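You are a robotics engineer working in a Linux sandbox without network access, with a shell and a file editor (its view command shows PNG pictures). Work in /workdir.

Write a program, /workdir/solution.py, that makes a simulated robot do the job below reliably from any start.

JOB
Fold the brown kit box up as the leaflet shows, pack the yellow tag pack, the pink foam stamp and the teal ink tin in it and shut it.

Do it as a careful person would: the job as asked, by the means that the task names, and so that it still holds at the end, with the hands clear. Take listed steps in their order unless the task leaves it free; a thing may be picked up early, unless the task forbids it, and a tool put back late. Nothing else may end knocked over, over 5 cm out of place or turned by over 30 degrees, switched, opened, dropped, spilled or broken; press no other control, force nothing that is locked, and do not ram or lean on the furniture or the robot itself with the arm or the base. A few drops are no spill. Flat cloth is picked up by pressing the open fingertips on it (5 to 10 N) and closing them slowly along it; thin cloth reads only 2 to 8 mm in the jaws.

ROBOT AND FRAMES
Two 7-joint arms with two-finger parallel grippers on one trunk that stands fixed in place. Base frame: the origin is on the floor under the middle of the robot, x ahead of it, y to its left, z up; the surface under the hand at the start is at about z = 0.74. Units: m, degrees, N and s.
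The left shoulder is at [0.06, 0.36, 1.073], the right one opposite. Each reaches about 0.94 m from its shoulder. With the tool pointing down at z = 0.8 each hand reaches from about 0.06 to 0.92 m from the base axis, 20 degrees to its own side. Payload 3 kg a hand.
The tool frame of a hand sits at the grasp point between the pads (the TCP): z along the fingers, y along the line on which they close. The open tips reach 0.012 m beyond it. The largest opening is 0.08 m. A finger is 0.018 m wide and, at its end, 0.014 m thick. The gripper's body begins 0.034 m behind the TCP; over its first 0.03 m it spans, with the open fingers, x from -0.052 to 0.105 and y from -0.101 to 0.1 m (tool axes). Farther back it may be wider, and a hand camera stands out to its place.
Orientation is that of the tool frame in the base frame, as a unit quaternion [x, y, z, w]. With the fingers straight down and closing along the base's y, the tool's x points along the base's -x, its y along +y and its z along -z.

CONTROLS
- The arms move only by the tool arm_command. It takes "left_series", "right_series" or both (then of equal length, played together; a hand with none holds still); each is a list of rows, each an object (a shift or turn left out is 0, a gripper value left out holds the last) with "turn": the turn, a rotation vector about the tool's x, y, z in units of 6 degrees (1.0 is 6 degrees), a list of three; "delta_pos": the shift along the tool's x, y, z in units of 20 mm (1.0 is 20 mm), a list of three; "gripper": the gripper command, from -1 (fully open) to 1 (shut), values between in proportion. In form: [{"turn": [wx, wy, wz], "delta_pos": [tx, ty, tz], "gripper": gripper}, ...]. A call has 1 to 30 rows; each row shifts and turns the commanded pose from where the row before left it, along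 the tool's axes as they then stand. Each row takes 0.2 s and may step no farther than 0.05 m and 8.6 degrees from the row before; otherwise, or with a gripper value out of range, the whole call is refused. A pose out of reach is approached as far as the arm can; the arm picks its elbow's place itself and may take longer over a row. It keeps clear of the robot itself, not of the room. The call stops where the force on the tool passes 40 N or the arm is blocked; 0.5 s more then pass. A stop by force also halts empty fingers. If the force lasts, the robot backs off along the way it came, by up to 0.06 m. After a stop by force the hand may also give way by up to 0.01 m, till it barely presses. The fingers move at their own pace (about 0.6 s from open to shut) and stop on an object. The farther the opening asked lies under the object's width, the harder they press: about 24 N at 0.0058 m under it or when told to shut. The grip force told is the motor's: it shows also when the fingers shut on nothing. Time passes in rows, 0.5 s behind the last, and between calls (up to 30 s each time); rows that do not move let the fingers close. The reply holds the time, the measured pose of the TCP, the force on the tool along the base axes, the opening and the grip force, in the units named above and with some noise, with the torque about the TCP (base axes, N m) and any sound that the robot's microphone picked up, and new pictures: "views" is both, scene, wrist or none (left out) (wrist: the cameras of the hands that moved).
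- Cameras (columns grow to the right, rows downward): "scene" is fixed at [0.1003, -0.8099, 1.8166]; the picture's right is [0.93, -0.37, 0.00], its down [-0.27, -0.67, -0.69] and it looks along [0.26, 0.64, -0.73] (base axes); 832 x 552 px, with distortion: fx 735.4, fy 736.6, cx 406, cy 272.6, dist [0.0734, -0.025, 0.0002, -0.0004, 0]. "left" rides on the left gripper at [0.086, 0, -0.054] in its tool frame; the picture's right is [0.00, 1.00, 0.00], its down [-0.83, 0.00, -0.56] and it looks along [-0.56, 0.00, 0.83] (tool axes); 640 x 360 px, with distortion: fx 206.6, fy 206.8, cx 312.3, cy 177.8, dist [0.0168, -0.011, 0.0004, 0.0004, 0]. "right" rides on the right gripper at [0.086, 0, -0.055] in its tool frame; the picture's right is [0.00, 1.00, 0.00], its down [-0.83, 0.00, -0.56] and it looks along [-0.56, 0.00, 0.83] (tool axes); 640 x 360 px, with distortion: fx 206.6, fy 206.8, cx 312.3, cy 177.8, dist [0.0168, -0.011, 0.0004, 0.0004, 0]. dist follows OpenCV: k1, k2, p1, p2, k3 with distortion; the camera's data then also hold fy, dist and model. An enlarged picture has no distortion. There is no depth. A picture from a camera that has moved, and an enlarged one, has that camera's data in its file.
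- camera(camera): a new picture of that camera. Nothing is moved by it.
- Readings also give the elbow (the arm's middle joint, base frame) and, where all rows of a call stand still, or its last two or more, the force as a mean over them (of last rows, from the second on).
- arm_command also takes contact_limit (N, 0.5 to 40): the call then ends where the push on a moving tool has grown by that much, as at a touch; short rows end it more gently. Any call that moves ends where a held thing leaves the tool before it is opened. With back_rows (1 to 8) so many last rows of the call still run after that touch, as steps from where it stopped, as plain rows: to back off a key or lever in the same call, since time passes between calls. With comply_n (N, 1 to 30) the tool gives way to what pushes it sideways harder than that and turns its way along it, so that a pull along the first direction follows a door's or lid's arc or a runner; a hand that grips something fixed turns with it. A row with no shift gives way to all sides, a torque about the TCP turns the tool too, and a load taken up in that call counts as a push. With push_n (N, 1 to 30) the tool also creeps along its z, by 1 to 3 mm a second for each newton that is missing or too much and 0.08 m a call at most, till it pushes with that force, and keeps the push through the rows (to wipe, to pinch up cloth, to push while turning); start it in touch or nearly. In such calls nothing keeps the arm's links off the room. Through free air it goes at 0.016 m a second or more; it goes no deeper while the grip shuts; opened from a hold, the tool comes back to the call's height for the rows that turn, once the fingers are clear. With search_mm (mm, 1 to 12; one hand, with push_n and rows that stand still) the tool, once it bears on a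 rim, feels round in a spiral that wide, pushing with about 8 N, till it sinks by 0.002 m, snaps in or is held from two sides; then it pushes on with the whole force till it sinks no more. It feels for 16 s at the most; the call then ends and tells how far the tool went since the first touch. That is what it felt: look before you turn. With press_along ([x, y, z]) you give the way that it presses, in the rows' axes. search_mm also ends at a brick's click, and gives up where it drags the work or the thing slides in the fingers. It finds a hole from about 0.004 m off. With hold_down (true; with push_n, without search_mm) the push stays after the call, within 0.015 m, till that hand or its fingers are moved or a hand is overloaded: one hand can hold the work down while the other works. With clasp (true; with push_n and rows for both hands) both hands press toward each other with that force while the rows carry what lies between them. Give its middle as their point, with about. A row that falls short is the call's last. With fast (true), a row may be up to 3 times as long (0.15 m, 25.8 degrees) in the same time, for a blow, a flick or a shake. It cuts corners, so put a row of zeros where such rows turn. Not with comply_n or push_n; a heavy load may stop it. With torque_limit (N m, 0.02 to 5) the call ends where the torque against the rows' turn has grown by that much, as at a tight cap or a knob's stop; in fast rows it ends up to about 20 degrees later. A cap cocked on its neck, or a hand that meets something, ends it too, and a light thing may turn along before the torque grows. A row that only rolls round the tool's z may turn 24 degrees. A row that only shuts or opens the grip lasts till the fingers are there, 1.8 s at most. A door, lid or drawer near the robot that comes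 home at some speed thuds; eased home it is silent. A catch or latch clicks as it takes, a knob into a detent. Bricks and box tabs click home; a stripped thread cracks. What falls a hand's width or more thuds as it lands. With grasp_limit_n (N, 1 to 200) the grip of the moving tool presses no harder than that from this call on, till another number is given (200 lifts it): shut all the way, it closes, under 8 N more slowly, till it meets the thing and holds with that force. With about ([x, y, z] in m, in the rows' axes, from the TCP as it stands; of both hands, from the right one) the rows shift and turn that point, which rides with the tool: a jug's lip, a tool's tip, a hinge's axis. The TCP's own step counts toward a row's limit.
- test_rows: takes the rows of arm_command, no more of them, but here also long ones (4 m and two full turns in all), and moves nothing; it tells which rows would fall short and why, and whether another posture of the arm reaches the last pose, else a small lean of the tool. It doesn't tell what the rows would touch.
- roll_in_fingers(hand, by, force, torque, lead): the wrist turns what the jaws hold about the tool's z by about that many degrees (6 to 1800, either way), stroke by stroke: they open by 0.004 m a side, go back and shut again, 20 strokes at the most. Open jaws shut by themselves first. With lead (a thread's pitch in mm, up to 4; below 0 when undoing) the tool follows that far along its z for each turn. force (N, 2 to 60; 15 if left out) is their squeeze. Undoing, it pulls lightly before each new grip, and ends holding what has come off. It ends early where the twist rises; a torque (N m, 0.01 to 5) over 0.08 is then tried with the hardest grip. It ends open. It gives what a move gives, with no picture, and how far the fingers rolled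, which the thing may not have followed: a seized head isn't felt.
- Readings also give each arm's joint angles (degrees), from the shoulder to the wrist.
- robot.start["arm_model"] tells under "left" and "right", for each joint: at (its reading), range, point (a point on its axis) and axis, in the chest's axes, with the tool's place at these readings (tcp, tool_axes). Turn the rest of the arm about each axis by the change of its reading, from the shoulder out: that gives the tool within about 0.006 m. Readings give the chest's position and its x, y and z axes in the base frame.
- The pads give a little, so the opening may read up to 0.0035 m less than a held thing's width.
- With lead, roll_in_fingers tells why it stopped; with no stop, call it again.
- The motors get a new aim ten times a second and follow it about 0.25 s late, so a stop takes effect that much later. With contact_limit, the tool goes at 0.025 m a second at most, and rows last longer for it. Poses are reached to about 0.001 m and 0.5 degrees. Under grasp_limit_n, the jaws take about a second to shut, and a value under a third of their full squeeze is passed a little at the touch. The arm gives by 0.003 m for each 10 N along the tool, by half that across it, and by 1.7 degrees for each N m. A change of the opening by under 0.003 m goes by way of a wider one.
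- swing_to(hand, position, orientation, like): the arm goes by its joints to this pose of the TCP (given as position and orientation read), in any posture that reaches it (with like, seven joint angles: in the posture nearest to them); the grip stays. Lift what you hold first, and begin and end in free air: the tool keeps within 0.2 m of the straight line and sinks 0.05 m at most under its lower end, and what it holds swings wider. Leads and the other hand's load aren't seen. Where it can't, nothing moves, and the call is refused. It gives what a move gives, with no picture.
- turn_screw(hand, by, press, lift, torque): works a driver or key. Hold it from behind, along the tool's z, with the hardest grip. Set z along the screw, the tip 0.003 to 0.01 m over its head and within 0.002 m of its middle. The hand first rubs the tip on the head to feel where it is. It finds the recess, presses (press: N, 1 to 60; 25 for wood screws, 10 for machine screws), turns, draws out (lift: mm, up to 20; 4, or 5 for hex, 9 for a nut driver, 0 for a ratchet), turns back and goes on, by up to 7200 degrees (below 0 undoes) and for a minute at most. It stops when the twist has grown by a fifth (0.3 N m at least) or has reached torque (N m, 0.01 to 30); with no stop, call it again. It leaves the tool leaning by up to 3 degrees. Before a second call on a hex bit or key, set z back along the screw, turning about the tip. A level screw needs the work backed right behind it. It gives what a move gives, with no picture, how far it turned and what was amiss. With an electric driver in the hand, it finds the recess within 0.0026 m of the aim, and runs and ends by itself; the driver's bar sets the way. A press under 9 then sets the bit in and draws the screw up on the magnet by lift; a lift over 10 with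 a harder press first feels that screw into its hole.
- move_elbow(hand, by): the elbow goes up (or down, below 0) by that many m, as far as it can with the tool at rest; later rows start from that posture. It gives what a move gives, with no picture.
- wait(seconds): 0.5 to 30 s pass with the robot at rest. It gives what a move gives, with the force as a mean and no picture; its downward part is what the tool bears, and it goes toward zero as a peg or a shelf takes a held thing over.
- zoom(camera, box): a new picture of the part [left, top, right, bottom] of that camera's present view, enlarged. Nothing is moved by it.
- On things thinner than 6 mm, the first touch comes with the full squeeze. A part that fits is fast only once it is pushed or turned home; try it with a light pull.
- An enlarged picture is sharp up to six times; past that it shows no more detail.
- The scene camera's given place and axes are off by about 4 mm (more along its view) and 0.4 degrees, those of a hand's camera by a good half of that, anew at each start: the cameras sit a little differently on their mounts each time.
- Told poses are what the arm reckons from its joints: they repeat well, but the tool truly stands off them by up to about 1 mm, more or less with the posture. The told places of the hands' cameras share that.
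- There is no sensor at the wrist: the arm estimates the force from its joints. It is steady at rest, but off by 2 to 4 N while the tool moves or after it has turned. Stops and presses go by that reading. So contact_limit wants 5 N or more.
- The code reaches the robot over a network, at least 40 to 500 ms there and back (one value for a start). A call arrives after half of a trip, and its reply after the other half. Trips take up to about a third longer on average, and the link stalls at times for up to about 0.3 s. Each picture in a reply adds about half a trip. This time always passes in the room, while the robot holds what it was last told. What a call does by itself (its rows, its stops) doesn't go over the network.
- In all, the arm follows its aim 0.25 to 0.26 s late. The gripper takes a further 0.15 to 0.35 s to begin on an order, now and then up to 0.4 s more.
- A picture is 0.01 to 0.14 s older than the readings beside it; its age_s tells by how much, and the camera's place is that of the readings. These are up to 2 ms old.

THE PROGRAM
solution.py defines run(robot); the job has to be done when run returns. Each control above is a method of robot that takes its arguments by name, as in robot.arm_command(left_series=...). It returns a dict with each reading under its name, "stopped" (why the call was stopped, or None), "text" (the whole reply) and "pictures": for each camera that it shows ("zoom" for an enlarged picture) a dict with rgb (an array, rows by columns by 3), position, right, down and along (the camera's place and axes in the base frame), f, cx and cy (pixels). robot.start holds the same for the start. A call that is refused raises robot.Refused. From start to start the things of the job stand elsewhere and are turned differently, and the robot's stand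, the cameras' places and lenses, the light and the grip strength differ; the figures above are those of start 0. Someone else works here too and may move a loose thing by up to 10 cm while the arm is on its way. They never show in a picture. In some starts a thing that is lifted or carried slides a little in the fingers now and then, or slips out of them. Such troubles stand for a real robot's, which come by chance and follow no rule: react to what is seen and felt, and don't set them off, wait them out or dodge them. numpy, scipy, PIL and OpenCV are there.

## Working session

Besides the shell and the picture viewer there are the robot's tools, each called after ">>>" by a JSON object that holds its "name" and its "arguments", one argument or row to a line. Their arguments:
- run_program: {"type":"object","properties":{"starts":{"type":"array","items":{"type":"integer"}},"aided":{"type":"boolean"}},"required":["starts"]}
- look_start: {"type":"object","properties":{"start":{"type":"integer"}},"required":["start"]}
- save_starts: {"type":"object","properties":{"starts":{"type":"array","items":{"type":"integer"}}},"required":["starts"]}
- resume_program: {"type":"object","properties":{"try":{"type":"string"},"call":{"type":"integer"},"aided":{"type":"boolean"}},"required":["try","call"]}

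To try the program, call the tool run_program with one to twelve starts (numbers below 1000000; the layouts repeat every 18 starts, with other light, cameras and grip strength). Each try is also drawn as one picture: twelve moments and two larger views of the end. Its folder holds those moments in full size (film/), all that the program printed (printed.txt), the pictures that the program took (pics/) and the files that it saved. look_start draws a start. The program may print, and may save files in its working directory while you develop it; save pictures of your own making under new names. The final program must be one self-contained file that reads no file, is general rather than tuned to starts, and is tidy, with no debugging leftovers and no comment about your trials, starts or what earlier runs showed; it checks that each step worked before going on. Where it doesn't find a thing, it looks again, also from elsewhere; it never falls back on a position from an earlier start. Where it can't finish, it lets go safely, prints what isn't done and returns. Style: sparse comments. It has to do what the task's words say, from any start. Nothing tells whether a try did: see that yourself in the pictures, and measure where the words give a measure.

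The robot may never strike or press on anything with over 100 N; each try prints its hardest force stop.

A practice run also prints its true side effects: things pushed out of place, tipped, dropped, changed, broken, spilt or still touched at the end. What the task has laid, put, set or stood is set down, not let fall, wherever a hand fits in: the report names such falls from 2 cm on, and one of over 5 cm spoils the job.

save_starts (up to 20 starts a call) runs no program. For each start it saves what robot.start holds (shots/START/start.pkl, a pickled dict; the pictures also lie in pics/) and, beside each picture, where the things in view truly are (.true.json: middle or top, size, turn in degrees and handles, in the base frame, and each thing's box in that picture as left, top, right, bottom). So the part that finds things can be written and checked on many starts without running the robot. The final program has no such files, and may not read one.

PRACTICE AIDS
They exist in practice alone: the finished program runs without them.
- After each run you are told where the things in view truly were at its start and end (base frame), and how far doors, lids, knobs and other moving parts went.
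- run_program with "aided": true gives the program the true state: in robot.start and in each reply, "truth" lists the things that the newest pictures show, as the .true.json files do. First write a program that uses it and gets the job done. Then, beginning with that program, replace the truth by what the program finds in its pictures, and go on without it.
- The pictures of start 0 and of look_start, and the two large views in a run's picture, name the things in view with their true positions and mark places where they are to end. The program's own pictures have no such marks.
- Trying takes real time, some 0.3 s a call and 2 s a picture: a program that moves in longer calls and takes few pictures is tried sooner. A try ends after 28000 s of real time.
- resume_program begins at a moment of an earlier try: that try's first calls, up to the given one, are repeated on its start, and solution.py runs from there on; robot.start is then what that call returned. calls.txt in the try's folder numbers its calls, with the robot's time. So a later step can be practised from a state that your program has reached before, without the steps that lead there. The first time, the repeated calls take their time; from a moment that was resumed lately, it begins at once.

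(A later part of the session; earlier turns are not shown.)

>>> {"name": "run_program", "arguments": {
  "starts": [64,65,72,73,75,76,78,81,84,87],
  "aided": false
}}

```text
start 64: the program ran to its end; ended at 566 s after 331 calls; force stops 0; side effects: none; picture: runs/066_start64/film.png
truly, at the start (base frame, m): brown kit box middle [0.601, -0.076, 0.747], turned -173.0 degrees; yellow tag pack middle [0.641, 0.295, 0.755], turned -25.0 degrees; brown kit box inside top [0.601, -0.077, 0.749], turned -173.0 degrees; pink foam stamp middle [0.406, 0.207, 0.756], turned 73.0 degrees; teal ink tin middle [0.45, 0.321, 0.756], turned -88.0 degrees; leaflet middle [0.864, -0.064, 0.879], turned -83.0 degrees; black work board middle [0.693, -0.086, 0.743], turned -83.0 degrees; brown kit box back wall middle [0.615, -0.183, 0.747], turned to -0.0 degrees (shut 90.0, open 0.0); brown kit box left side middle [0.718, -0.061, 0.747], turned to 0.0 degrees (shut 90.0, open 0.0); brown kit box left back ear middle [0.732, -0.167, 0.747], turned to 0.0 degrees (shut 90.0, open 0.0); brown kit box front wall middle [0.587, 0.032, 0.747], turned to -0.0 degrees (shut 90.0, open 0.0); brown kit box right side middle [0.484, -0.091, 0.747], turned to 0.0 degrees (shut 90.0, open 0.0); brown kit box left front ear middle [0.704, 0.046, 0.747], turned to -0.0 degrees (shut 90.0, open 0.0); brown kit box right back ear middle [0.498, -0.198, 0.747], turned to 0.0 degrees (shut 90.0, open 0.0); brown kit box wall top middle [0.583, 0.061, 0.747], turned to -0.0 degrees (shut 90.0, open 0.0); brown kit box lid middle [0.628, -0.285, 0.747], turned to 0.0 degrees (shut 90.0, open 0.0)
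truly, at the end (base frame, m): brown kit box wall top middle [0.551, 0.003, 0.801], turned to 85.8 degrees (shut 90.0, open 0.0); brown kit box front wall middle [0.551, 0.006, 0.774], turned to 89.5 degrees (shut 90.0, open 0.0); brown kit box inner wall middle [0.551, -0.001, 0.775], turned to 93.4 degrees (shut 90.0, open 0.0); brown kit box lid middle [0.557, -0.08, 0.797], turned to 91.8 degrees (shut 90.0, open 0.0); brown kit box right lid wing middle [0.47, -0.084, 0.777], turned to 88.1 degrees (shut 90.0, open 0.0); brown kit box right side middle [0.466, -0.083, 0.774], turned to 89.9 degrees (shut 90.0, open 0.0); brown kit box left side middle [0.648, -0.069, 0.774], turned to 89.7 degrees (shut 90.0, open 0.0); brown kit box back wall middle [0.563, -0.157, 0.774], turned to 90.5 degrees (shut 90.0, open 0.0); black work board middle [0.694, -0.086, 0.743], turned -83.0 degrees; leaflet middle [0.864, -0.064, 0.879], turned -83.0 degrees
truly, parts that move: brown kit box back wall turns from 90 (shut) to 0 (open) degrees: -0 at the start, -5.2 to 90.5 on the way, 90.5 at the end; brown kit box left side turns from 90 (shut) to 0 (open) degrees: 0 at the start, 0 to 146.3 on the way, 89.7 at the end; brown kit box left back ear turns from 90 (shut) to 0 (open) degrees: 0 at the start, -27.7 to 161.3 on the way, 93 at the end; brown kit box front wall turns from 90 (shut) to 0 (open) degrees: -0 at the start, -0 to 90.6 on the way, 89.5 at the end; brown kit box right side turns from 90 (shut) to 0 (open) degrees: 0 at the start, -4.1 to 148.5 on the way, 89.9 at the end; brown kit box left front ear turns from 90 (shut) to 0 (open) degrees: -0 at the start, -27.8 to 143.9 on the way, 89.6 at the end; brown kit box right back ear turns from 90 (shut)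 to 0 (open) degrees: 0 at the start, -34.8 to 155.9 on the way, 90 at the end; brown kit box wall top turns from 90 (shut) to 0 (open) degrees: -0 at the start, -0 to 97.5 on the way, 85.8 at the end
The box is folded, packed and shut.

start 65: the program ran to its end; ended at 702 s after 347 calls; force stops 0; side effects: none; picture: runs/066_start65/film.png
truly, at the start (base frame, m): brown kit box middle [0.598, -0.097, 0.747], turned -175.0 degrees; yellow tag pack middle [0.485, 0.178, 0.755], turned -28.0 degrees; brown kit box inside top [0.598, -0.099, 0.749], turned -175.0 degrees; pink foam stamp middle [0.724, 0.192, 0.756], turned -90.0 degrees; teal ink tin middle [0.61, 0.147, 0.756], turned 97.0 degrees; brown kit box right back ear middle [0.49, -0.214, 0.747], turned to 0.0 degrees (shut 90.0, open 0.0); brown kit box right side middle [0.481, -0.107, 0.747], turned to 0.0 degrees (shut 90.0, open 0.0); brown kit box back wall middle [0.607, -0.205, 0.747], turned to -0.0 degrees (shut 90.0, open 0.0); brown kit box inner wall middle [0.584, 0.07, 0.747], turned to -0.0 degrees (shut 90.0, open 0.0); brown kit box right lid wing middle [0.509, -0.32, 0.747], turned to 0.0 degrees (shut 90.0, open 0.0); brown kit box wall top middle [0.587, 0.04, 0.747], turned to -0.0 degrees (shut 90.0, open 0.0); brown kit box lid middle [0.616, -0.308, 0.747], turned to 0.0 degrees (shut 90.0, open 0.0); brown kit box right front ear middle [0.472, 0.0, 0.747], turned to -0.0 degrees (shut 90.0, open 0.0); brown kit box front wall middle [0.589, 0.011, 0.747], turned to -0.0 degrees (shut 90.0, open 0.0); black work board middle [0.69, -0.111, 0.743], turned -85.0 degrees; brown kit box left back ear middle [0.725, -0.195, 0.747], turned to 0.0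 degrees (shut 90.0, open 0.0)
truly, at the end (base frame, m): brown kit box middle [0.566, -0.073, 0.747], turned -176.0 degrees; brown kit box wall top middle [0.561, 0.006, 0.801], turned to 85.8 degrees (shut 90.0, open 0.0); brown kit box front wall middle [0.56, 0.009, 0.774], turned to 89.5 degrees (shut 90.0, open 0.0); brown kit box inner wall middle [0.561, 0.002, 0.775], turned to 93.4 degrees (shut 90.0, open 0.0); brown kit box lid middle [0.567, -0.077, 0.798], turned to 91.7 degrees (shut 90.0, open 0.0); brown kit box right lid wing middle [0.479, -0.081, 0.777], turned to 88.1 degrees (shut 90.0, open 0.0); brown kit box right side middle [0.475, -0.079, 0.774], turned to 89.9 degrees (shut 90.0, open 0.0); brown kit box left side middle [0.658, -0.066, 0.774], turned to 89.8 degrees (shut 90.0, open 0.0); brown kit box back wall middle [0.572, -0.154, 0.774], turned to 90.5 degrees (shut 90.0, open 0.0); black work board middle [0.69, -0.112, 0.743], turned -85.0 degrees; leaflet middle [0.861, -0.097, 0.879], turned -85.0 degrees
truly, parts that move: brown kit box right back ear turns from 90 (shut) to 0 (open) degrees: 0 at the start, -33.5 to 159.3 on the way, 92.3 at the end; brown kit box right side turns from 90 (shut) to 0 (open) degrees: 0 at the start, -5 to 148.2 on the way, 89.9 at the end; brown kit box back wall turns from 90 (shut) to 0 (open) degrees: -0 at the start, -5.4 to 90.5 on the way, 90.5 at the end; brown kit box inner wall turns from 90 (shut) to 0 (open) degrees: -0 at the start, -0 to 103.2 on the way, 93.4 at the end; brown kit box right lid wing turns from 90 (shut) to 0 (open) degrees: 0 at the start, -6.1 to 111.3 on the way, 88.1 at the end; brown kit box wall top turns from 90 (shut) to 0 (open) degrees: -0 at the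 start, -0.1 to 97.6 on the way, 85.8 at the end; brown kit box lid turns from 90 (shut) to 0 (open) degrees: 0 at the start, -3.1 to 91.7 on the way, 91.7 at the end; brown kit box right front ear turns from 90 (shut) to 0 (open) degrees: -0 at the start, -33.5 to 150.1 on the way, 89.6 at the end
The box is folded, packed and shut.

start 72: the program ran to its end; ended at 607 s after 351 calls; force stops 0; side effects: none; picture: runs/066_start72/film.png
truly, at the start (base frame, m): brown kit box middle [0.525, -0.04, 0.747], turned 177.0 degrees; yellow tag pack middle [0.67, 0.307, 0.755], turned -99.0 degrees; brown kit box inside top [0.525, -0.041, 0.749], turned 177.0 degrees; pink foam stamp middle [0.393, 0.192, 0.756], turned 125.0 degrees; teal ink tin middle [0.519, 0.41, 0.755], turned 104.0 degrees; brown kit box back wall middle [0.519, -0.148, 0.747], turned to -0.0 degrees (shut 90.0, open 0.0); black work board middle [0.614, -0.066, 0.743], turned -93.0 degrees; brown kit box right side middle [0.407, -0.033, 0.747], turned to 0.0 degrees (shut 90.0, open 0.0); brown kit box right back ear middle [0.402, -0.14, 0.747], turned to 0.0 degrees (shut 90.0, open 0.0); brown kit box left side middle [0.643, -0.046, 0.747], turned to 0.0 degrees (shut 90.0, open 0.0); brown kit box left back ear middle [0.637, -0.154, 0.747], turned to 0.0 degrees (shut 90.0, open 0.0); brown kit box front wall middle [0.531, 0.068, 0.747], turned to -0.0 degrees (shut 90.0, open 0.0); brown kit box lid middle [0.514, -0.251, 0.747], turned to 0.0 degrees (shut 90.0, open 0.0); leaflet middle [0.785, -0.076, 0.879], turned -93.0 degrees; brown kit box wall top middle [0.533, 0.098, 0.747], turned to -0.0 degrees (shut 90.0, open 0.0); brown kit box right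 front ear middle [0.414, 0.074, 0.747], turned to -0.0 degrees (shut 90.0, open 0.0)
truly, at the end (base frame, m): brown kit box wall top middle [0.488, 0.004, 0.801], turned to 83.4 degrees (shut 90.0, open 0.0); brown kit box front wall middle [0.487, 0.007, 0.774], turned to 89.5 degrees (shut 90.0, open 0.0); brown kit box inner wall middle [0.488, 0.0, 0.775], turned to 95.7 degrees (shut 90.0, open 0.0); brown kit box lid middle [0.496, -0.079, 0.798], turned to 91.5 degrees (shut 90.0, open 0.0); brown kit box left lid wing middle [0.583, -0.068, 0.777], turned to 88.0 degrees (shut 90.0, open 0.0); brown kit box left side middle [0.587, -0.066, 0.774], turned to 89.6 degrees (shut 90.0, open 0.0); brown kit box right lid wing middle [0.408, -0.085, 0.777], turned to 88.1 degrees (shut 90.0, open 0.0); brown kit box right side middle [0.404, -0.083, 0.774], turned to 89.9 degrees (shut 90.0, open 0.0); black work board middle [0.615, -0.066, 0.743], turned -93.0 degrees; brown kit box back wall middle [0.503, -0.155, 0.774], turned to 90.5 degrees (shut 90.0, open 0.0); brown kit box right back ear middle [0.441, -0.158, 0.774], turned to 90.4 degrees (shut 90.0, open 0.0); leaflet middle [0.786, -0.076, 0.879], turned -93.0 degrees
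truly, parts that move: brown kit box back wall turns from 90 (shut) to 0 (open) degrees: -0 at the start, -5 to 90.5 on the way, 90.5 at the end; brown kit box right side turns from 90 (shut) to 0 (open) degrees: 0 at the start, -4.2 to 147.3 on the way, 89.9 at the end; brown kit box right back ear turns from 90 (shut) to 0 (open) degrees: 0 at the start, -29.4 to 156.7 on the way, 90.4 at the end; brown kit box left side turns from 90 (shut) to 0 (open) degrees: 0 at the start, 0 to 146.6 on the way, 89.6 at the end; brown kit box left back ear turns from 90 (shut) to 0 (open) degrees: 0 at the start, -27.9 to 160.1 on the way, 92.1 at the end; brown kit box front wall turns from 90 (shut) to 0 (open) degrees: -0 at the start, -0 to 90.7 on the way, 89.5 at the end; brown kit box lid turns from 90 (shut) to 0 (open) degrees: 0 at the start, -3.2 to 91.5 on the way, 91.5 at the end; brown kit box wall top turns from 90 (shut) to 0 (open) degrees: -0 at the start, -0 to 97.8 on the way, 83.4 at the end
park: stopped in row 9 (left hand): the held thing left the tool; the commanded pose is now the measured one
The box is folded, packed and shut.

start 73: the program ran to its end; ended at 565 s after 330 calls; force stops 0; side effects: none; picture: runs/066_start73/film.png
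truly, at the start (base frame, m): brown kit box middle [0.665, 0.022, 0.747], turned 177.0 degrees; yellow tag pack middle [0.828, 0.338, 0.755], turned -140.0 degrees; brown kit box inside top [0.665, 0.02, 0.749], turned 177.0 degrees; pink foam stamp middle [0.632, 0.316, 0.756], turned -128.0 degrees; teal ink tin middle [0.515, 0.305, 0.756], turned 170.0 degrees; brown kit box back wall middle [0.66, -0.086, 0.747], turned to -0.0 degrees (shut 90.0, open 0.0); brown kit box lid middle [0.654, -0.189, 0.747], turned to 0.0 degrees (shut 90.0, open 0.0); brown kit box right front ear middle [0.553, 0.135, 0.747], turned to -0.0 degrees (shut 90.0, open 0.0); brown kit box inner wall middle [0.674, 0.189, 0.747], turned to -0.0 degrees (shut 90.0, open 0.0); brown kit box right back ear middle [0.542, -0.08, 0.747], turned to 0.0 degrees (shut 90.0, open 0.0); brown kit box right lid wing middle [0.547, -0.187, 0.747], turned to 0.0 degrees (shut 90.0, open 0.0); brown kit box left back ear middle [0.778, -0.092, 0.747], turned to 0.0 degrees (shut 90.0, open 0.0); brown kit box wall top middle [0.672, 0.16, 0.747], turned to -0.0 degrees (shut 90.0, open 0.0); brown kit box left lid wing middle [0.762, -0.198, 0.747], turned to 0.0 degrees (shut 90.0, open 0.0); brown kit box lid flap middle [0.649, -0.288, 0.747], turned to 0.0 degrees (shut 90.0, open 0.0); black work board middle [0.754, -0.004, 0.743], turned -93.0 degrees
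truly, at the end (base frame, m): brown kit box wall top middle [0.578, 0.002, 0.801], turned to 83.7 degrees (shut 90.0, open 0.0); brown kit box front wall middle [0.578, 0.006, 0.774], turned to 89.5 degrees (shut 90.0, open 0.0); brown kit box inner wall middle [0.578, -0.001, 0.775], turned to 95.5 degrees (shut 90.0, open 0.0); brown kit box lid middle [0.584, -0.08, 0.797], turned to 92.0 degrees (shut 90.0, open 0.0); brown kit box right lid wing middle [0.496, -0.085, 0.777], turned to 88.1 degrees (shut 90.0, open 0.0); brown kit box right side middle [0.492, -0.083, 0.774], turned to 89.9 degrees (shut 90.0, open 0.0); brown kit box left side middle [0.675, -0.069, 0.774], turned to 89.8 degrees (shut 90.0, open 0.0); brown kit box back wall middle [0.59, -0.157, 0.774], turned to 90.5 degrees (shut 90.0, open 0.0); black work board middle [0.755, -0.004, 0.743], turned -93.0 degrees; leaflet middle [0.926, -0.013, 0.879], turned -93.0 degrees; yellow t-shirt middle [0.801, -0.689, 0.773], its own corners (two of the hem, then the upper outer ends) [[0.891, -0.658, 0.75], [0.809, -0.651, 0.741], [0.73, -0.619, 0.745], [0.837, -0.775, 0.741]], the middle of its top edge [0.72, -0.727, 0.754], 20% lying open
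truly, parts that move: brown kit box back wall turns from 90 (shut) to 0 (open) degrees: -0 at the start, -5.5 to 90.5 on the way, 90.5 at the end; brown kit box lid turns from 90 (shut) to 0 (open) degrees: 0 at the start, -3.2 to 92 on the way, 92 at the end; brown kit box right front ear turns from 90 (shut) to 0 (open) degrees: -0 at the start, -27.9 to 149.8 on the way, 89.6 at the end; brown kit box inner wall turns from 90 (shut) to 0 (open) degrees: -0 at the start, -0 to 109.4 on the way, 95.5 at the end; brown kit box right back ear turns from 90 (shut) to 0 (open) degrees: 0 at the start, -27.9 to 158.3 on the way, 91.5 at the end; brown kit box right lid wing turns from 90 (shut) to 0 (open) degrees: 0 at the start, -3.2 to 111.2 on the way, 88.1 at the end; brown kit box left back ear turns from 90 (shut) to 0 (open) degrees: 0 at the start, -25.8 to 160.3 on the way, 92.4 at the end; brown kit box wall top turns from 90 (shut) to 0 (open) degrees: -0 at the start, -0 to 97.9 on the way, 83.7 at the end
The box is folded, packed and shut.

start 75: the program ran to its end; ended at 566 s after 332 calls; force stops 0; side effects: none; picture: runs/066_start75/film.png
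truly, at the start (base frame, m): brown kit box middle [0.609, -0.034, 0.747], turned -177.0 degrees; yellow tag pack middle [0.66, 0.283, 0.755], turned 99.0 degrees; brown kit box inside top [0.609, -0.035, 0.749], turned -177.0 degrees; pink foam stamp middle [0.553, 0.217, 0.756], turned -99.0 degrees; teal ink tin middle [0.542, 0.294, 0.756], turned -83.0 degrees; brown kit box right side middle [0.491, -0.039, 0.747], turned to 0.0 degrees (shut 90.0, open 0.0); brown kit box right front ear middle [0.486, 0.068, 0.747], turned to -0.0 degrees (shut 90.0, open 0.0); brown kit box right back ear middle [0.496, -0.147, 0.747], turned to 0.0 degrees (shut 90.0, open 0.0); brown kit box inner wall middle [0.601, 0.134, 0.747], turned to -0.0 degrees (shut 90.0, open 0.0); brown kit box front wall middle [0.604, 0.074, 0.747], turned to -0.0 degrees (shut 90.0, open 0.0); brown kit box back wall middle [0.614, -0.142, 0.747], turned to -0.0 degrees (shut 90.0, open 0.0); brown kit box right lid wing middle [0.512, -0.253, 0.747], turned to 0.0 degrees (shut 90.0, open 0.0); brown kit box wall top middle [0.602, 0.104, 0.747], turned to -0.0 degrees (shut 90.0, open 0.0); brown kit box lid middle [0.619, -0.245, 0.747], turned to 0.0 degrees (shut 90.0, open 0.0); black work board middle [0.7, -0.051, 0.743], turned -87.0 degrees; brown kit box left front ear middle [0.722, 0.079, 0.747], turned to -0.0 degrees (shut 90.0, open 0.0)
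truly, at the end (base frame, m): brown kit box wall top middle [0.558, 0.005, 0.801], turned to 81.9 degrees (shut 90.0, open 0.0); brown kit box front wall middle [0.557, 0.008, 0.774], turned to 89.5 degrees (shut 90.0, open 0.0); brown kit box inner wall middle [0.558, 0.001, 0.775], turned to 97.2 degrees (shut 90.0, open 0.0); brown kit box lid middle [0.563, -0.078, 0.798], turned to 91.7 degrees (shut 90.0, open 0.0); brown kit box right side middle [0.472, -0.079, 0.774], turned to 89.9 degrees (shut 90.0, open 0.0); brown kit box left side middle [0.654, -0.067, 0.774], turned to 89.8 degrees (shut 90.0, open 0.0); brown kit box back wall middle [0.568, -0.155, 0.774], turned to 90.5 degrees (shut 90.0, open 0.0); black work board middle [0.7, -0.051, 0.743], turned -87.0 degrees; leaflet middle [0.872, -0.043, 0.879], turned -87.0 degrees; yellow t-shirt middle [0.701, -0.739, 0.773], its own corners (two of the hem, then the upper outer ends) [[0.791, -0.708, 0.75], [0.709, -0.701, 0.741], [0.63, -0.669, 0.745], [0.737, -0.825, 0.741]], the middle of its top edge [0.62, -0.777, 0.754], 20% lying open
truly, parts that move: brown kit box right side turns from 90 (shut) to 0 (open) degrees: 0 at the start, -4.3 to 148.2 on the way, 89.9 at the end; brown kit box right front ear turns from 90 (shut) to 0 (open) degrees: -0 at the start, -33.4 to 147.4 on the way, 89.6 at the end; brown kit box right back ear turns from 90 (shut) to 0 (open) degrees: 0 at the start, -33.4 to 158.3 on the way, 91.2 at the end; brown kit box inner wall turns from 90 (shut) to 0 (open) degrees: -0 at the start, -0 to 109.2 on the way, 97.2 at the end; brown kit box front wall turns from 90 (shut) to 0 (open) degrees: -0 at the start, -0 to 90.6 on the way, 89.5 at the end; brown kit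 box back wall turns from 90 (shut) to 0 (open) degrees: -0 at the start, -5.4 to 90.5 on the way, 90.5 at the end; brown kit box right lid wing turns from 90 (shut) to 0 (open) degrees: 0 at the start, -6.6 to 108.9 on the way, 88.1 at the end; brown kit box wall top turns from 90 (shut) to 0 (open) degrees: -0 at the start, -0.1 to 97.6 on the way, 81.9 at the end
The box is folded, packed and shut.

start 76: the program ran to its end; ended at 591 s after 345 calls; force stops 0; side effects: none; picture: runs/066_start76/film.png
truly, at the start (base frame, m): brown kit box middle [0.573, 0.066, 0.747], turned -178.0 degrees; yellow tag pack middle [0.58, 0.321, 0.755], turned -101.0 degrees; brown kit box inside top [0.574, 0.064, 0.749], turned -178.0 degrees; pink foam stamp middle [0.692, 0.357, 0.756], turned 76.0 degrees; teal ink tin middle [0.591, 0.48, 0.756], turned 78.0 degrees; brown kit box back wall middle [0.577, -0.043, 0.747], turned to -0.0 degrees (shut 90.0, open 0.0); brown kit box right back ear middle [0.459, -0.046, 0.747], turned to 0.0 degrees (shut 90.0, open 0.0); brown kit box right side middle [0.455, 0.061, 0.747], turned to 0.0 degrees (shut 90.0, open 0.0); brown kit box lid middle [0.581, -0.145, 0.747], turned to 0.0 degrees (shut 90.0, open 0.0); black work board middle [0.664, 0.047, 0.743], turned -88.0 degrees; brown kit box left back ear middle [0.695, -0.038, 0.747], turned to 0.0 degrees (shut 90.0, open 0.0); brown kit box right lid wing middle [0.474, -0.153, 0.747], turned to 0.0 degrees (shut 90.0, open 0.0); brown kit box left side middle [0.692, 0.07, 0.747], turned to 0.0 degrees (shut 90.0, open 0.0); brown kit box front wall middle [0.57, 0.174, 0.747], turned to -0.0 degrees (shut 90.0, open 0.0); brown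 kit box left lid wing middle [0.689, -0.145, 0.747], turned to 0.0 degrees (shut 90.0, open 0.0); brown kit box right front ear middle [0.452, 0.169, 0.747], turned to -0.0 degrees (shut 90.0, open 0.0)
truly, at the end (base frame, m): brown kit box wall top middle [0.552, 0.006, 0.801], turned to 83.2 degrees (shut 90.0, open 0.0); brown kit box front wall middle [0.552, 0.01, 0.774], turned to 89.5 degrees (shut 90.0, open 0.0); brown kit box inner wall middle [0.553, 0.003, 0.775], turned to 96.0 degrees (shut 90.0, open 0.0); brown kit box lid middle [0.561, -0.076, 0.797], turned to 92.0 degrees (shut 90.0, open 0.0); brown kit box right lid wing middle [0.473, -0.083, 0.777], turned to 88.1 degrees (shut 90.0, open 0.0); brown kit box right side middle [0.469, -0.081, 0.774], turned to 89.9 degrees (shut 90.0, open 0.0); brown kit box left side middle [0.651, -0.062, 0.774], turned to 89.7 degrees (shut 90.0, open 0.0); black work board middle [0.665, 0.047, 0.743], turned -88.0 degrees; brown kit box back wall middle [0.569, -0.153, 0.774], turned to 90.5 degrees (shut 90.0, open 0.0); leaflet middle [0.836, 0.054, 0.879], turned -88.0 degrees; yellow t-shirt middle [0.751, -0.688, 0.773], its own corners (two of the hem, then the upper outer ends) [[0.841, -0.658, 0.75], [0.759, -0.651, 0.741], [0.68, -0.619, 0.745], [0.788, -0.774, 0.741]], the middle of its top edge [0.671, -0.727, 0.754], 20% lying open
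truly, parts that move: brown kit box back wall turns from 90 (shut) to 0 (open) degrees: -0 at the start, -5.6 to 90.5 on the way, 90.5 at the end; brown kit box right back ear turns from 90 (shut) to 0 (open) degrees: 0 at the start, -27.9 to 159 on the way, 91.8 at the end; brown kit box right side turns from 90 (shut) to 0 (open) degrees: 0 at the start, -3.9 to 146.9 on the way, 89.9 at the end; brown kit box lid turns from 90 (shut) to 0 (open) degrees: 0 at the start, -3.5 to 92 on the way, 92 at the end; brown kit box left back ear turns from 90 (shut) to 0 (open) degrees: 0 at the start, -25.9 to 159.1 on the way, 91.4 at the end; brown kit box right lid wing turns from 90 (shut) to 0 (open) degrees: 0 at the start, -6.7 to 112 on the way, 88.1 at the end; brown kit box left side turns from 90 (shut) to 0 (open) degrees: 0 at the start, 0 to 145.7 on the way, 89.7 at the end; brown kit box front wall turns from 90 (shut) to 0 (open) degrees: -0 at the start, -0 to 90.6 on the way, 89.5 at the end
The box is folded, packed and shut.

start 78: the program ran to its end; ended at 618 s after 331 calls; force stops 0; side effects: none; picture: runs/066_start78/film.png
truly, at the start (base frame, m): brown kit box middle [0.546, 0.02, 0.747], turned -175.0 degrees; yellow tag pack middle [0.609, 0.274, 0.755], turned 179.0 degrees; brown kit box inside top [0.546, 0.019, 0.749], turned -175.0 degrees; pink foam stamp middle [0.512, 0.401, 0.756], turned -168.0 degrees; teal ink tin middle [0.414, 0.36, 0.756], turned -71.0 degrees; leaflet middle [0.808, 0.022, 0.879], turned -85.0 degrees; black work board middle [0.637, 0.007, 0.743], turned -85.0 degrees; brown kit box left side middle [0.663, 0.031, 0.747], turned to 0.0 degrees (shut 90.0, open 0.0);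 brown kit box back wall middle [0.555, -0.088, 0.747], turned to -0.0 degrees (shut 90.0, open 0.0); brown kit box left back ear middle [0.673, -0.077, 0.747], turned to 0.0 degrees (shut 90.0, open 0.0); brown kit box front wall middle [0.536, 0.128, 0.747], turned to -0.0 degrees (shut 90.0, open 0.0); brown kit box left front ear middle [0.654, 0.138, 0.747], turned to -0.0 degrees (shut 90.0, open 0.0); brown kit box wall top middle [0.534, 0.158, 0.747], turned to -0.0 degrees (shut 90.0, open 0.0); brown kit box right side middle [0.428, 0.01, 0.747], turned to 0.0 degrees (shut 90.0, open 0.0); brown kit box inner wall middle [0.531, 0.187, 0.747], turned to -0.0 degrees (shut 90.0, open 0.0); brown kit box right back ear middle [0.438, -0.097, 0.747], turned to 0.0 degrees (shut 90.0, open 0.0)
truly, at the end (base frame, m): brown kit box wall top middle [0.525, 0.007, 0.801], turned to 82.8 degrees (shut 90.0, open 0.0); brown kit box front wall middle [0.525, 0.01, 0.774], turned to 89.5 degrees (shut 90.0, open 0.0); brown kit box inner wall middle [0.526, 0.003, 0.775], turned to 96.4 degrees (shut 90.0, open 0.0); brown kit box lid middle [0.532, -0.076, 0.797], turned to 92.0 degrees (shut 90.0, open 0.0); brown kit box right lid wing middle [0.445, -0.081, 0.777], turned to 88.1 degrees (shut 90.0, open 0.0); brown kit box right side middle [0.441, -0.079, 0.774], turned to 89.8 degrees (shut 90.0, open 0.0); brown kit box left side middle [0.623, -0.064, 0.774], turned to 89.9 degrees (shut 90.0, open 0.0); black work board middle [0.638, 0.007, 0.743], turned -85.0 degrees; brown kit box back wall middle [0.539, -0.152, 0.774], turned to 90.5 degrees (shut 90.0, open 0.0); leaflet middle [0.809, 0.022, 0.879], turned -85.0 degrees
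truly, parts that move: brown kit box left side turns from 90 (shut) to 0 (open) degrees: 0 at the start, 0 to 146 on the way, 89.9 at the end; brown kit box back wall turns from 90 (shut) to 0 (open) degrees: -0 at the start, -5.2 to 90.5 on the way, 90.5 at the end; brown kit box left back ear turns from 90 (shut) to 0 (open) degrees: 0 at the start, -26.8 to 158 on the way, 91 at the end; brown kit box front wall turns from 90 (shut) to 0 (open) degrees: -0 at the start, -0 to 90.6 on the way, 89.5 at the end; brown kit box left front ear turns from 90 (shut) to 0 (open) degrees: -0 at the start, -26.8 to 142.5 on the way, 89.6 at the end; brown kit box wall top turns from 90 (shut) to 0 (open) degrees: -0 at the start, -0.1 to 97.9 on the way, 82.8 at the end; brown kit box right side turns from 90 (shut) to 0 (open) degrees: 0 at the start, -4 to 148.6 on the way, 89.8 at the end; brown kit box inner wall turns from 90 (shut) to 0 (open) degrees: -0 at the start, -0 to 110.6 on the way, 96.4 at the end
The box is folded, packed and shut.

start 81: the program ran to its end; ended at 563 s after 318 calls; force stops 0; side effects: none; picture: runs/066_start81/film.png
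truly, at the start (base frame, m): brown kit box middle [0.653, -0.05, 0.747], turned 178.0 degrees; yellow tag pack middle [0.557, 0.329, 0.755], turned -135.0 degrees; brown kit box inside top [0.653, -0.052, 0.749], turned 178.0 degrees; pink foam stamp middle [0.613, 0.202, 0.756], turned 104.0 degrees; teal ink tin middle [0.711, 0.185, 0.756], turned -89.0 degrees; brown kit box right back ear middle [0.532, -0.154, 0.747], turned to 0.0 degrees (shut 90.0, open 0.0); brown kit box right side middle [0.535, -0.047, 0.747], turned to 0.0 degrees (shut 90.0, open 0.0); brown kit box inner wall middle [0.658, 0.117, 0.747], turned to -0.0 degrees (shut 90.0, open 0.0); brown kit box back wall middle [0.65, -0.159, 0.747], turned to -0.0 degrees (shut 90.0, open 0.0); brown kit box right front ear middle [0.538, 0.061, 0.747], turned to -0.0 degrees (shut 90.0, open 0.0); brown kit box right lid wing middle [0.539, -0.262, 0.747], turned to 0.0 degrees (shut 90.0, open 0.0); brown kit box wall top middle [0.657, 0.088, 0.747], turned to -0.0 degrees (shut 90.0, open 0.0); brown kit box lid middle [0.647, -0.262, 0.747], turned to 0.0 degrees (shut 90.0, open 0.0); brown kit box front wall middle [0.656, 0.058, 0.747], turned to -0.0 degrees (shut 90.0, open 0.0); black work board middle [0.742, -0.075, 0.743], turned -92.0 degrees; brown kit box left back ear middle [0.768, -0.161, 0.747], turned to 0.0 degrees (shut 90.0, open 0.0)
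truly, at the end (base frame, m): brown kit box wall top middle [0.572, 0.005, 0.801], turned to 82.6 degrees (shut 90.0, open 0.0); brown kit box front wall middle [0.572, 0.008, 0.774], turned to 89.5 degrees (shut 90.0, open 0.0); brown kit box inner wall middle [0.572, 0.001, 0.775], turned to 96.5 degrees (shut 90.0, open 0.0); brown kit box lid middle [0.578, -0.078, 0.797], turned to 92.0 degrees (shut 90.0, open 0.0); brown kit box right lid wing middle [0.49, -0.082, 0.777], turned to 88.1 degrees (shut 90.0, open 0.0); brown kit box right side middle [0.486, -0.08, 0.774], turned to 89.8 degrees (shut 90.0, open 0.0); brown kit box left side middle [0.669, -0.067, 0.774], turned to 89.8 degrees (shut 90.0, open 0.0); brown kit box back wall middle [0.584, -0.155, 0.774], turned to 90.4 degrees (shut 90.0, open 0.0); black work board middle [0.743, -0.075, 0.743], turned -92.0 degrees; leaflet middle [0.914, -0.08, 0.879], turned -92.0 degrees
truly, parts that move: brown kit box right back ear turns from 90 (shut) to 0 (open) degrees: 0 at the start, -26.6 to 156.2 on the way, 90.2 at the end; brown kit box right side turns from 90 (shut) to 0 (open) degrees: 0 at the start, -8.3 to 145.9 on the way, 89.8 at the end; brown kit box inner wall turns from 90 (shut) to 0 (open) degrees: -0 at the start, -0 to 108.7 on the way, 96.5 at the end; brown kit box back wall turns from 90 (shut) to 0 (open) degrees: -0 at the start, -5.9 to 90.5 on the way, 90.4 at the end; brown kit box right front ear turns from 90 (shut) to 0 (open) degrees: -0 at the start, -26.6 to 149.1 on the way, 89.6 at the end; brown kit box right lid wing turns from 90 (shut) to 0 (open) degrees: 0 at the start, -9.1 to 111.8 on the way, 88.1 at the end; brown kit box wall top turns from 90 (shut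) to 0 (open) degrees: -0 at the start, -0 to 97.6 on the way, 82.6 at the end; brown kit box lid turns from 90 (shut) to 0 (open) degrees: 0 at the start, -3.4 to 92 on the way, 92 at the end
The box is folded, packed and shut.

start 84: the program ran to its end; ended at 624 s after 320 calls; force stops 0; side effects: none; picture: runs/066_start84/film.png
truly, at the start (base frame, m): brown kit box middle [0.642, -0.053, 0.747], turned -178.0 degrees; yellow tag pack middle [0.657, 0.198, 0.755], turned 19.0 degrees; brown kit box inside top [0.642, -0.055, 0.749], turned -178.0 degrees; pink foam stamp middle [0.698, 0.357, 0.756], turned -65.0 degrees; teal ink tin middle [0.524, 0.249, 0.756], turned -128.0 degrees; brown kit box back wall middle [0.646, -0.162, 0.747], turned to -0.0 degrees (shut 90.0, open 0.0); brown kit box lid middle [0.65, -0.265, 0.747], turned to 0.0 degrees (shut 90.0, open 0.0); brown kit box left back ear middle [0.764, -0.157, 0.747], turned to 0.0 degrees (shut 90.0, open 0.0); brown kit box right back ear middle [0.528, -0.165, 0.747], turned to 0.0 degrees (shut 90.0, open 0.0); black work board middle [0.733, -0.072, 0.743], turned -88.0 degrees; brown kit box left lid wing middle [0.758, -0.264, 0.747], turned to 0.0 degrees (shut 90.0, open 0.0); brown kit box right lid wing middle [0.543, -0.272, 0.747], turned to 0.0 degrees (shut 90.0, open 0.0); brown kit box left side middle [0.76, -0.049, 0.747], turned to 0.0 degrees (shut 90.0, open 0.0); brown kit box right side middle [0.524, -0.058, 0.747], turned to 0.0 degrees (shut 90.0, open 0.0); leaflet middle [0.905, -0.066, 0.879], turned -88.0 degrees; brown kit box lid flap middle [0.654, -0.363, 0.747], turned to 0.0 degrees (shut 90.0, open 0.0)
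truly, at the end (base frame, m): brown kit box wall top middle [0.565, 0.002, 0.801], turned to 83.5 degrees (shut 90.0, open 0.0); brown kit box front wall middle [0.564, 0.006, 0.774], turned to 89.5 degrees (shut 90.0, open 0.0); brown kit box inner wall middle [0.565, -0.001, 0.775], turned to 95.6 degrees (shut 90.0, open 0.0); brown kit box lid middle [0.57, -0.08, 0.797], turned to 92.0 degrees (shut 90.0, open 0.0); brown kit box right side middle [0.479, -0.082, 0.774], turned to 89.9 degrees (shut 90.0, open 0.0); brown kit box left side middle [0.661, -0.07, 0.774], turned to 89.8 degrees (shut 90.0, open 0.0); brown kit box back wall middle [0.576, -0.157, 0.774], turned to 90.5 degrees (shut 90.0, open 0.0); black work board middle [0.734, -0.072, 0.743], turned -88.0 degrees; leaflet middle [0.905, -0.066, 0.879], turned -88.0 degrees
truly, parts that move: brown kit box back wall turns from 90 (shut) to 0 (open) degrees: -0 at the start, -5.4 to 90.5 on the way, 90.5 at the end; brown kit box lid turns from 90 (shut) to 0 (open) degrees: 0 at the start, -3.1 to 92 on the way, 92 at the end; brown kit box left back ear turns from 90 (shut) to 0 (open) degrees: 0 at the start, -26.8 to 159.8 on the way, 92.1 at the end; brown kit box right back ear turns from 90 (shut) to 0 (open) degrees: 0 at the start, -27.9 to 157.2 on the way, 91 at the end; brown kit box left lid wing turns from 90 (shut) to 0 (open) degrees: 0 at the start, 0 to 109.9 on the way, 88.1 at the end; brown kit box right lid wing turns from 90 (shut) to 0 (open) degrees: 0 at the start, -6.9 to 111.7 on the way, 88.1 at the end; brown kit box left side turns from 90 (shut) to 0 (open) degrees: 0 at the start, 0 to 146 on the way, 89.8 at the end; brown kit box right side turns from 90 (shut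) to 0 (open) degrees: 0 at the start, -4.3 to 146.8 on the way, 89.9 at the end
park: the yellow tag pack is no longer there
The box is folded, packed and shut.

start 87: the program ran to its end; ended at 610 s after 322 calls; force stops 0; side effects: none; picture: runs/066_start87/film.png
truly, at the start (base frame, m): brown kit box middle [0.628, -0.028, 0.747], turned -171.0 degrees; yellow tag pack middle [0.704, 0.322, 0.755], turned -138.0 degrees; brown kit box inside top [0.628, -0.029, 0.749], turned -171.0 degrees; pink foam stamp middle [0.527, 0.199, 0.756], turned -180.0 degrees; teal ink tin middle [0.69, 0.219, 0.756], turned -160.0 degrees; brown kit box right side middle [0.511, -0.046, 0.747], turned to 0.0 degrees (shut 90.0, open 0.0); brown kit box right front ear middle [0.495, 0.061, 0.747], turned to -0.0 degrees (shut 90.0, open 0.0); brown kit box inner wall middle [0.602, 0.138, 0.747], turned to -0.0 degrees (shut 90.0, open 0.0); brown kit box right back ear middle [0.528, -0.152, 0.747], turned to 0.0 degrees (shut 90.0, open 0.0); brown kit box wall top middle [0.606, 0.109, 0.747], turned to -0.0 degrees (shut 90.0, open 0.0); brown kit box front wall middle [0.611, 0.079, 0.747], turned to -0.0 degrees (shut 90.0, open 0.0); brown kit box back wall middle [0.645, -0.135, 0.747], turned to -0.0 degrees (shut 90.0, open 0.0); brown kit box right lid wing middle [0.555, -0.256, 0.747], turned to 0.0 degrees (shut 90.0, open 0.0)
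truly, at the end (base frame, m): brown kit box wall top middle [0.56, 0.006, 0.801], turned to 84.0 degrees (shut 90.0, open 0.0); brown kit box front wall middle [0.56, 0.01, 0.774], turned to 89.5 degrees (shut 90.0, open 0.0); brown kit box inner wall middle [0.561, 0.002, 0.775], turned to 95.1 degrees (shut 90.0, open 0.0); brown kit box lid middle [0.569, -0.076, 0.797], turned to 92.0 degrees (shut 90.0, open 0.0); brown kit box right side middle [0.477, -0.081, 0.774], turned to 89.8 degrees (shut 90.0, open 0.0); brown kit box left side middle [0.659, -0.063, 0.774], turned to 89.6 degrees (shut 90.0, open 0.0); brown kit box back wall middle [0.576, -0.153, 0.774], turned to 90.5 degrees (shut 90.0, open 0.0); black work board middle [0.721, -0.035, 0.743], turned -81.0 degrees; leaflet middle [0.89, -0.009, 0.879], turned -81.0 degrees
truly, parts that move: brown kit box right side turns from 90 (shut) to 0 (open) degrees: 0 at the start, -3.7 to 148.4 on the way, 89.8 at the end; brown kit box right front ear turns from 90 (shut) to 0 (open) degrees: -0 at the start, -34.4 to 149.9 on the way, 89.6 at the end; brown kit box inner wall turns from 90 (shut) to 0 (open) degrees: -0 at the start, -0 to 109.8 on the way, 95.1 at the end; brown kit box right back ear turns from 90 (shut) to 0 (open) degrees: 0 at the start, -34.3 to 159.1 on the way, 92 at the end; brown kit box wall top turns from 90 (shut) to 0 (open) degrees: -0 at the start, -0.1 to 97.4 on the way, 84 at the end; brown kit box front wall turns from 90 (shut) to 0 (open) degrees: -0 at the start, -0 to 90.6 on the way, 89.5 at the end; brown kit box back wall turns from 90 (shut) to 0 (open) degrees: -0 at the start, -5.6 to 90.5 on the way, 90.5 at the end; brown kit box right lid wing turns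 from 90 (shut) to 0 (open) degrees: 0 at the start, -5.6 to 111.3 on the way, 88.1 at the end
The box is folded, packed and shut.
```

```bash
cd /workdir; cmp solution.py /tmp/final_v1.py && echo same; ls runs/066_start64 runs/066_start64/film; ls runs/066_start64/pics | tail -12; tail -5 runs/066_start64/calls.txt | cut -c1-200; cat runs/066_start72/printed.txt
```

```text
same
runs/066_start64:
calls.txt
film
film.png
pics
printed.txt
solution.py

runs/066_start64/film:
00_0s.png
01_22s.png
02_57s.png
03_84s.png
04_107s.png
05_136s.png
06_182s.png
07_231s.png
08_289s.png
09_357s.png
10_468s.png
11_566s.png
338_left.json
338_left.png
350_left.json
350_left.png
351_right.json
351_right.png
365_left.json
365_left.png
376_left.json
376_left.png
377_right.json
377_right.png
327 561.8 s arm_command
328 564.5 s arm_command
329 565.7 s move_elbow
330 565.7 s camera
331 565.8 s camera
park: stopped in row 9 (left hand): the held thing left the tool; the commanded pose is now the measured one
The box is folded, packed and shut.
```

View /workdir/runs/066_start72/film.png

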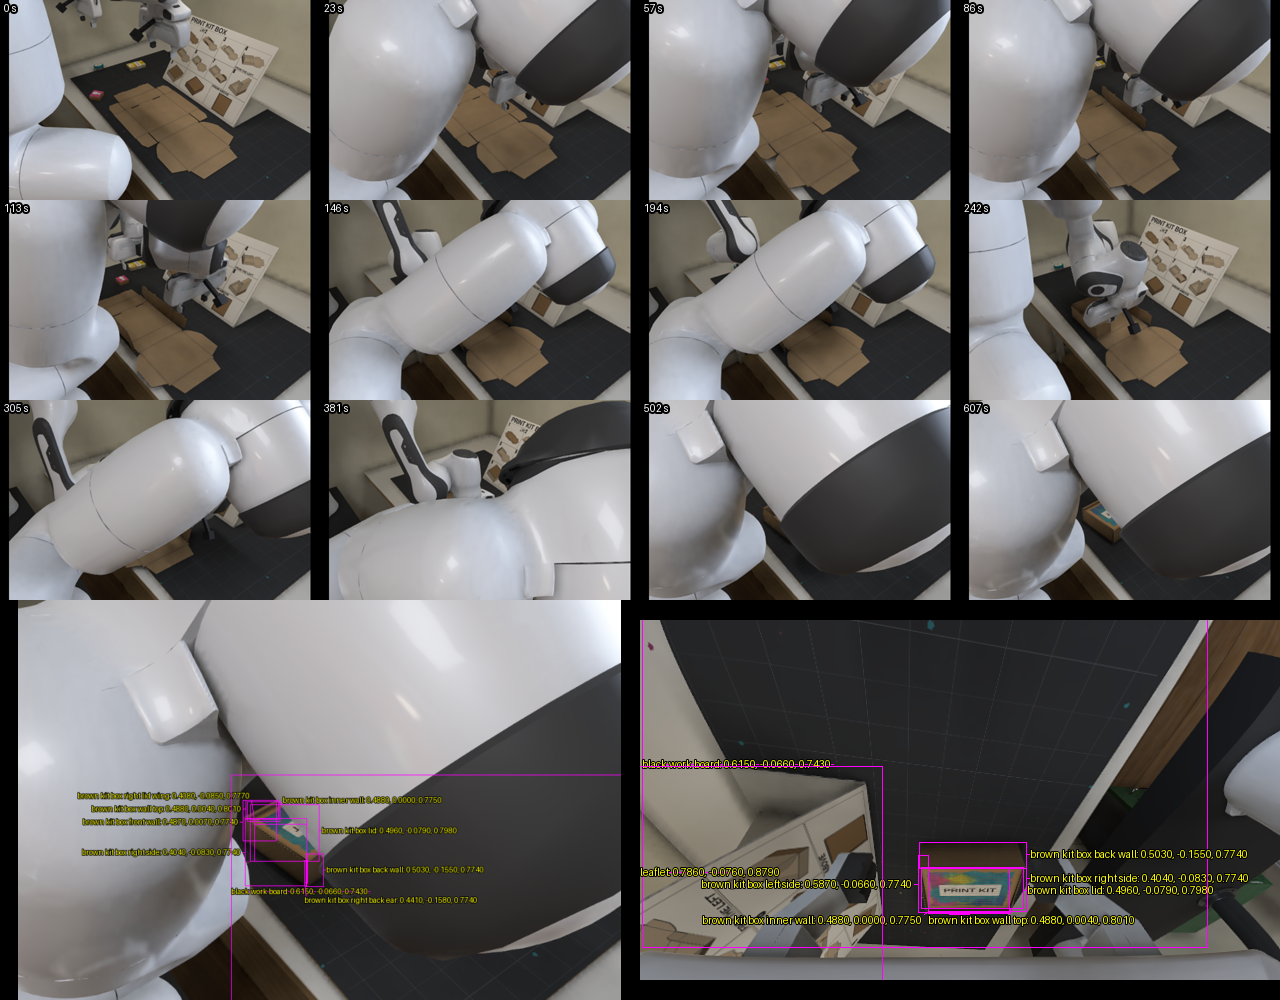

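```bash
cd /workdir/dev; cat > ends.py <<'EOF'
import sys, glob, cv2, numpy as np
rows = []
for d in sorted(glob.glob("/workdir/runs/" + sys.argv[1])):
    L = sorted(glob.glob(d + "/pics/*_left.png")); out = []
    for p in (L[-3], L[-1]):
        im = cv2.imread(p)[20:260, 170:470]; im = np.uint8(np.clip(im * (150 / max(np.percentile(im, 90), 40)), 0, 255))
        cv2.putText(im, d.split("start")[-1], (4, 18), 0, .6, (255, 255, 255), 2); out.append(im)
    rows.append(np.hstack(out))
while len(rows) % 2: rows.append(rows[0] * 0)
cv2.imwrite("/tmp/ends.png", np.vstack([np.hstack(rows[i:i + 2]) for i in range(0, len(rows), 2)]))
EOF
python3 ends.py '066_*'
```

```text
(no output)
```

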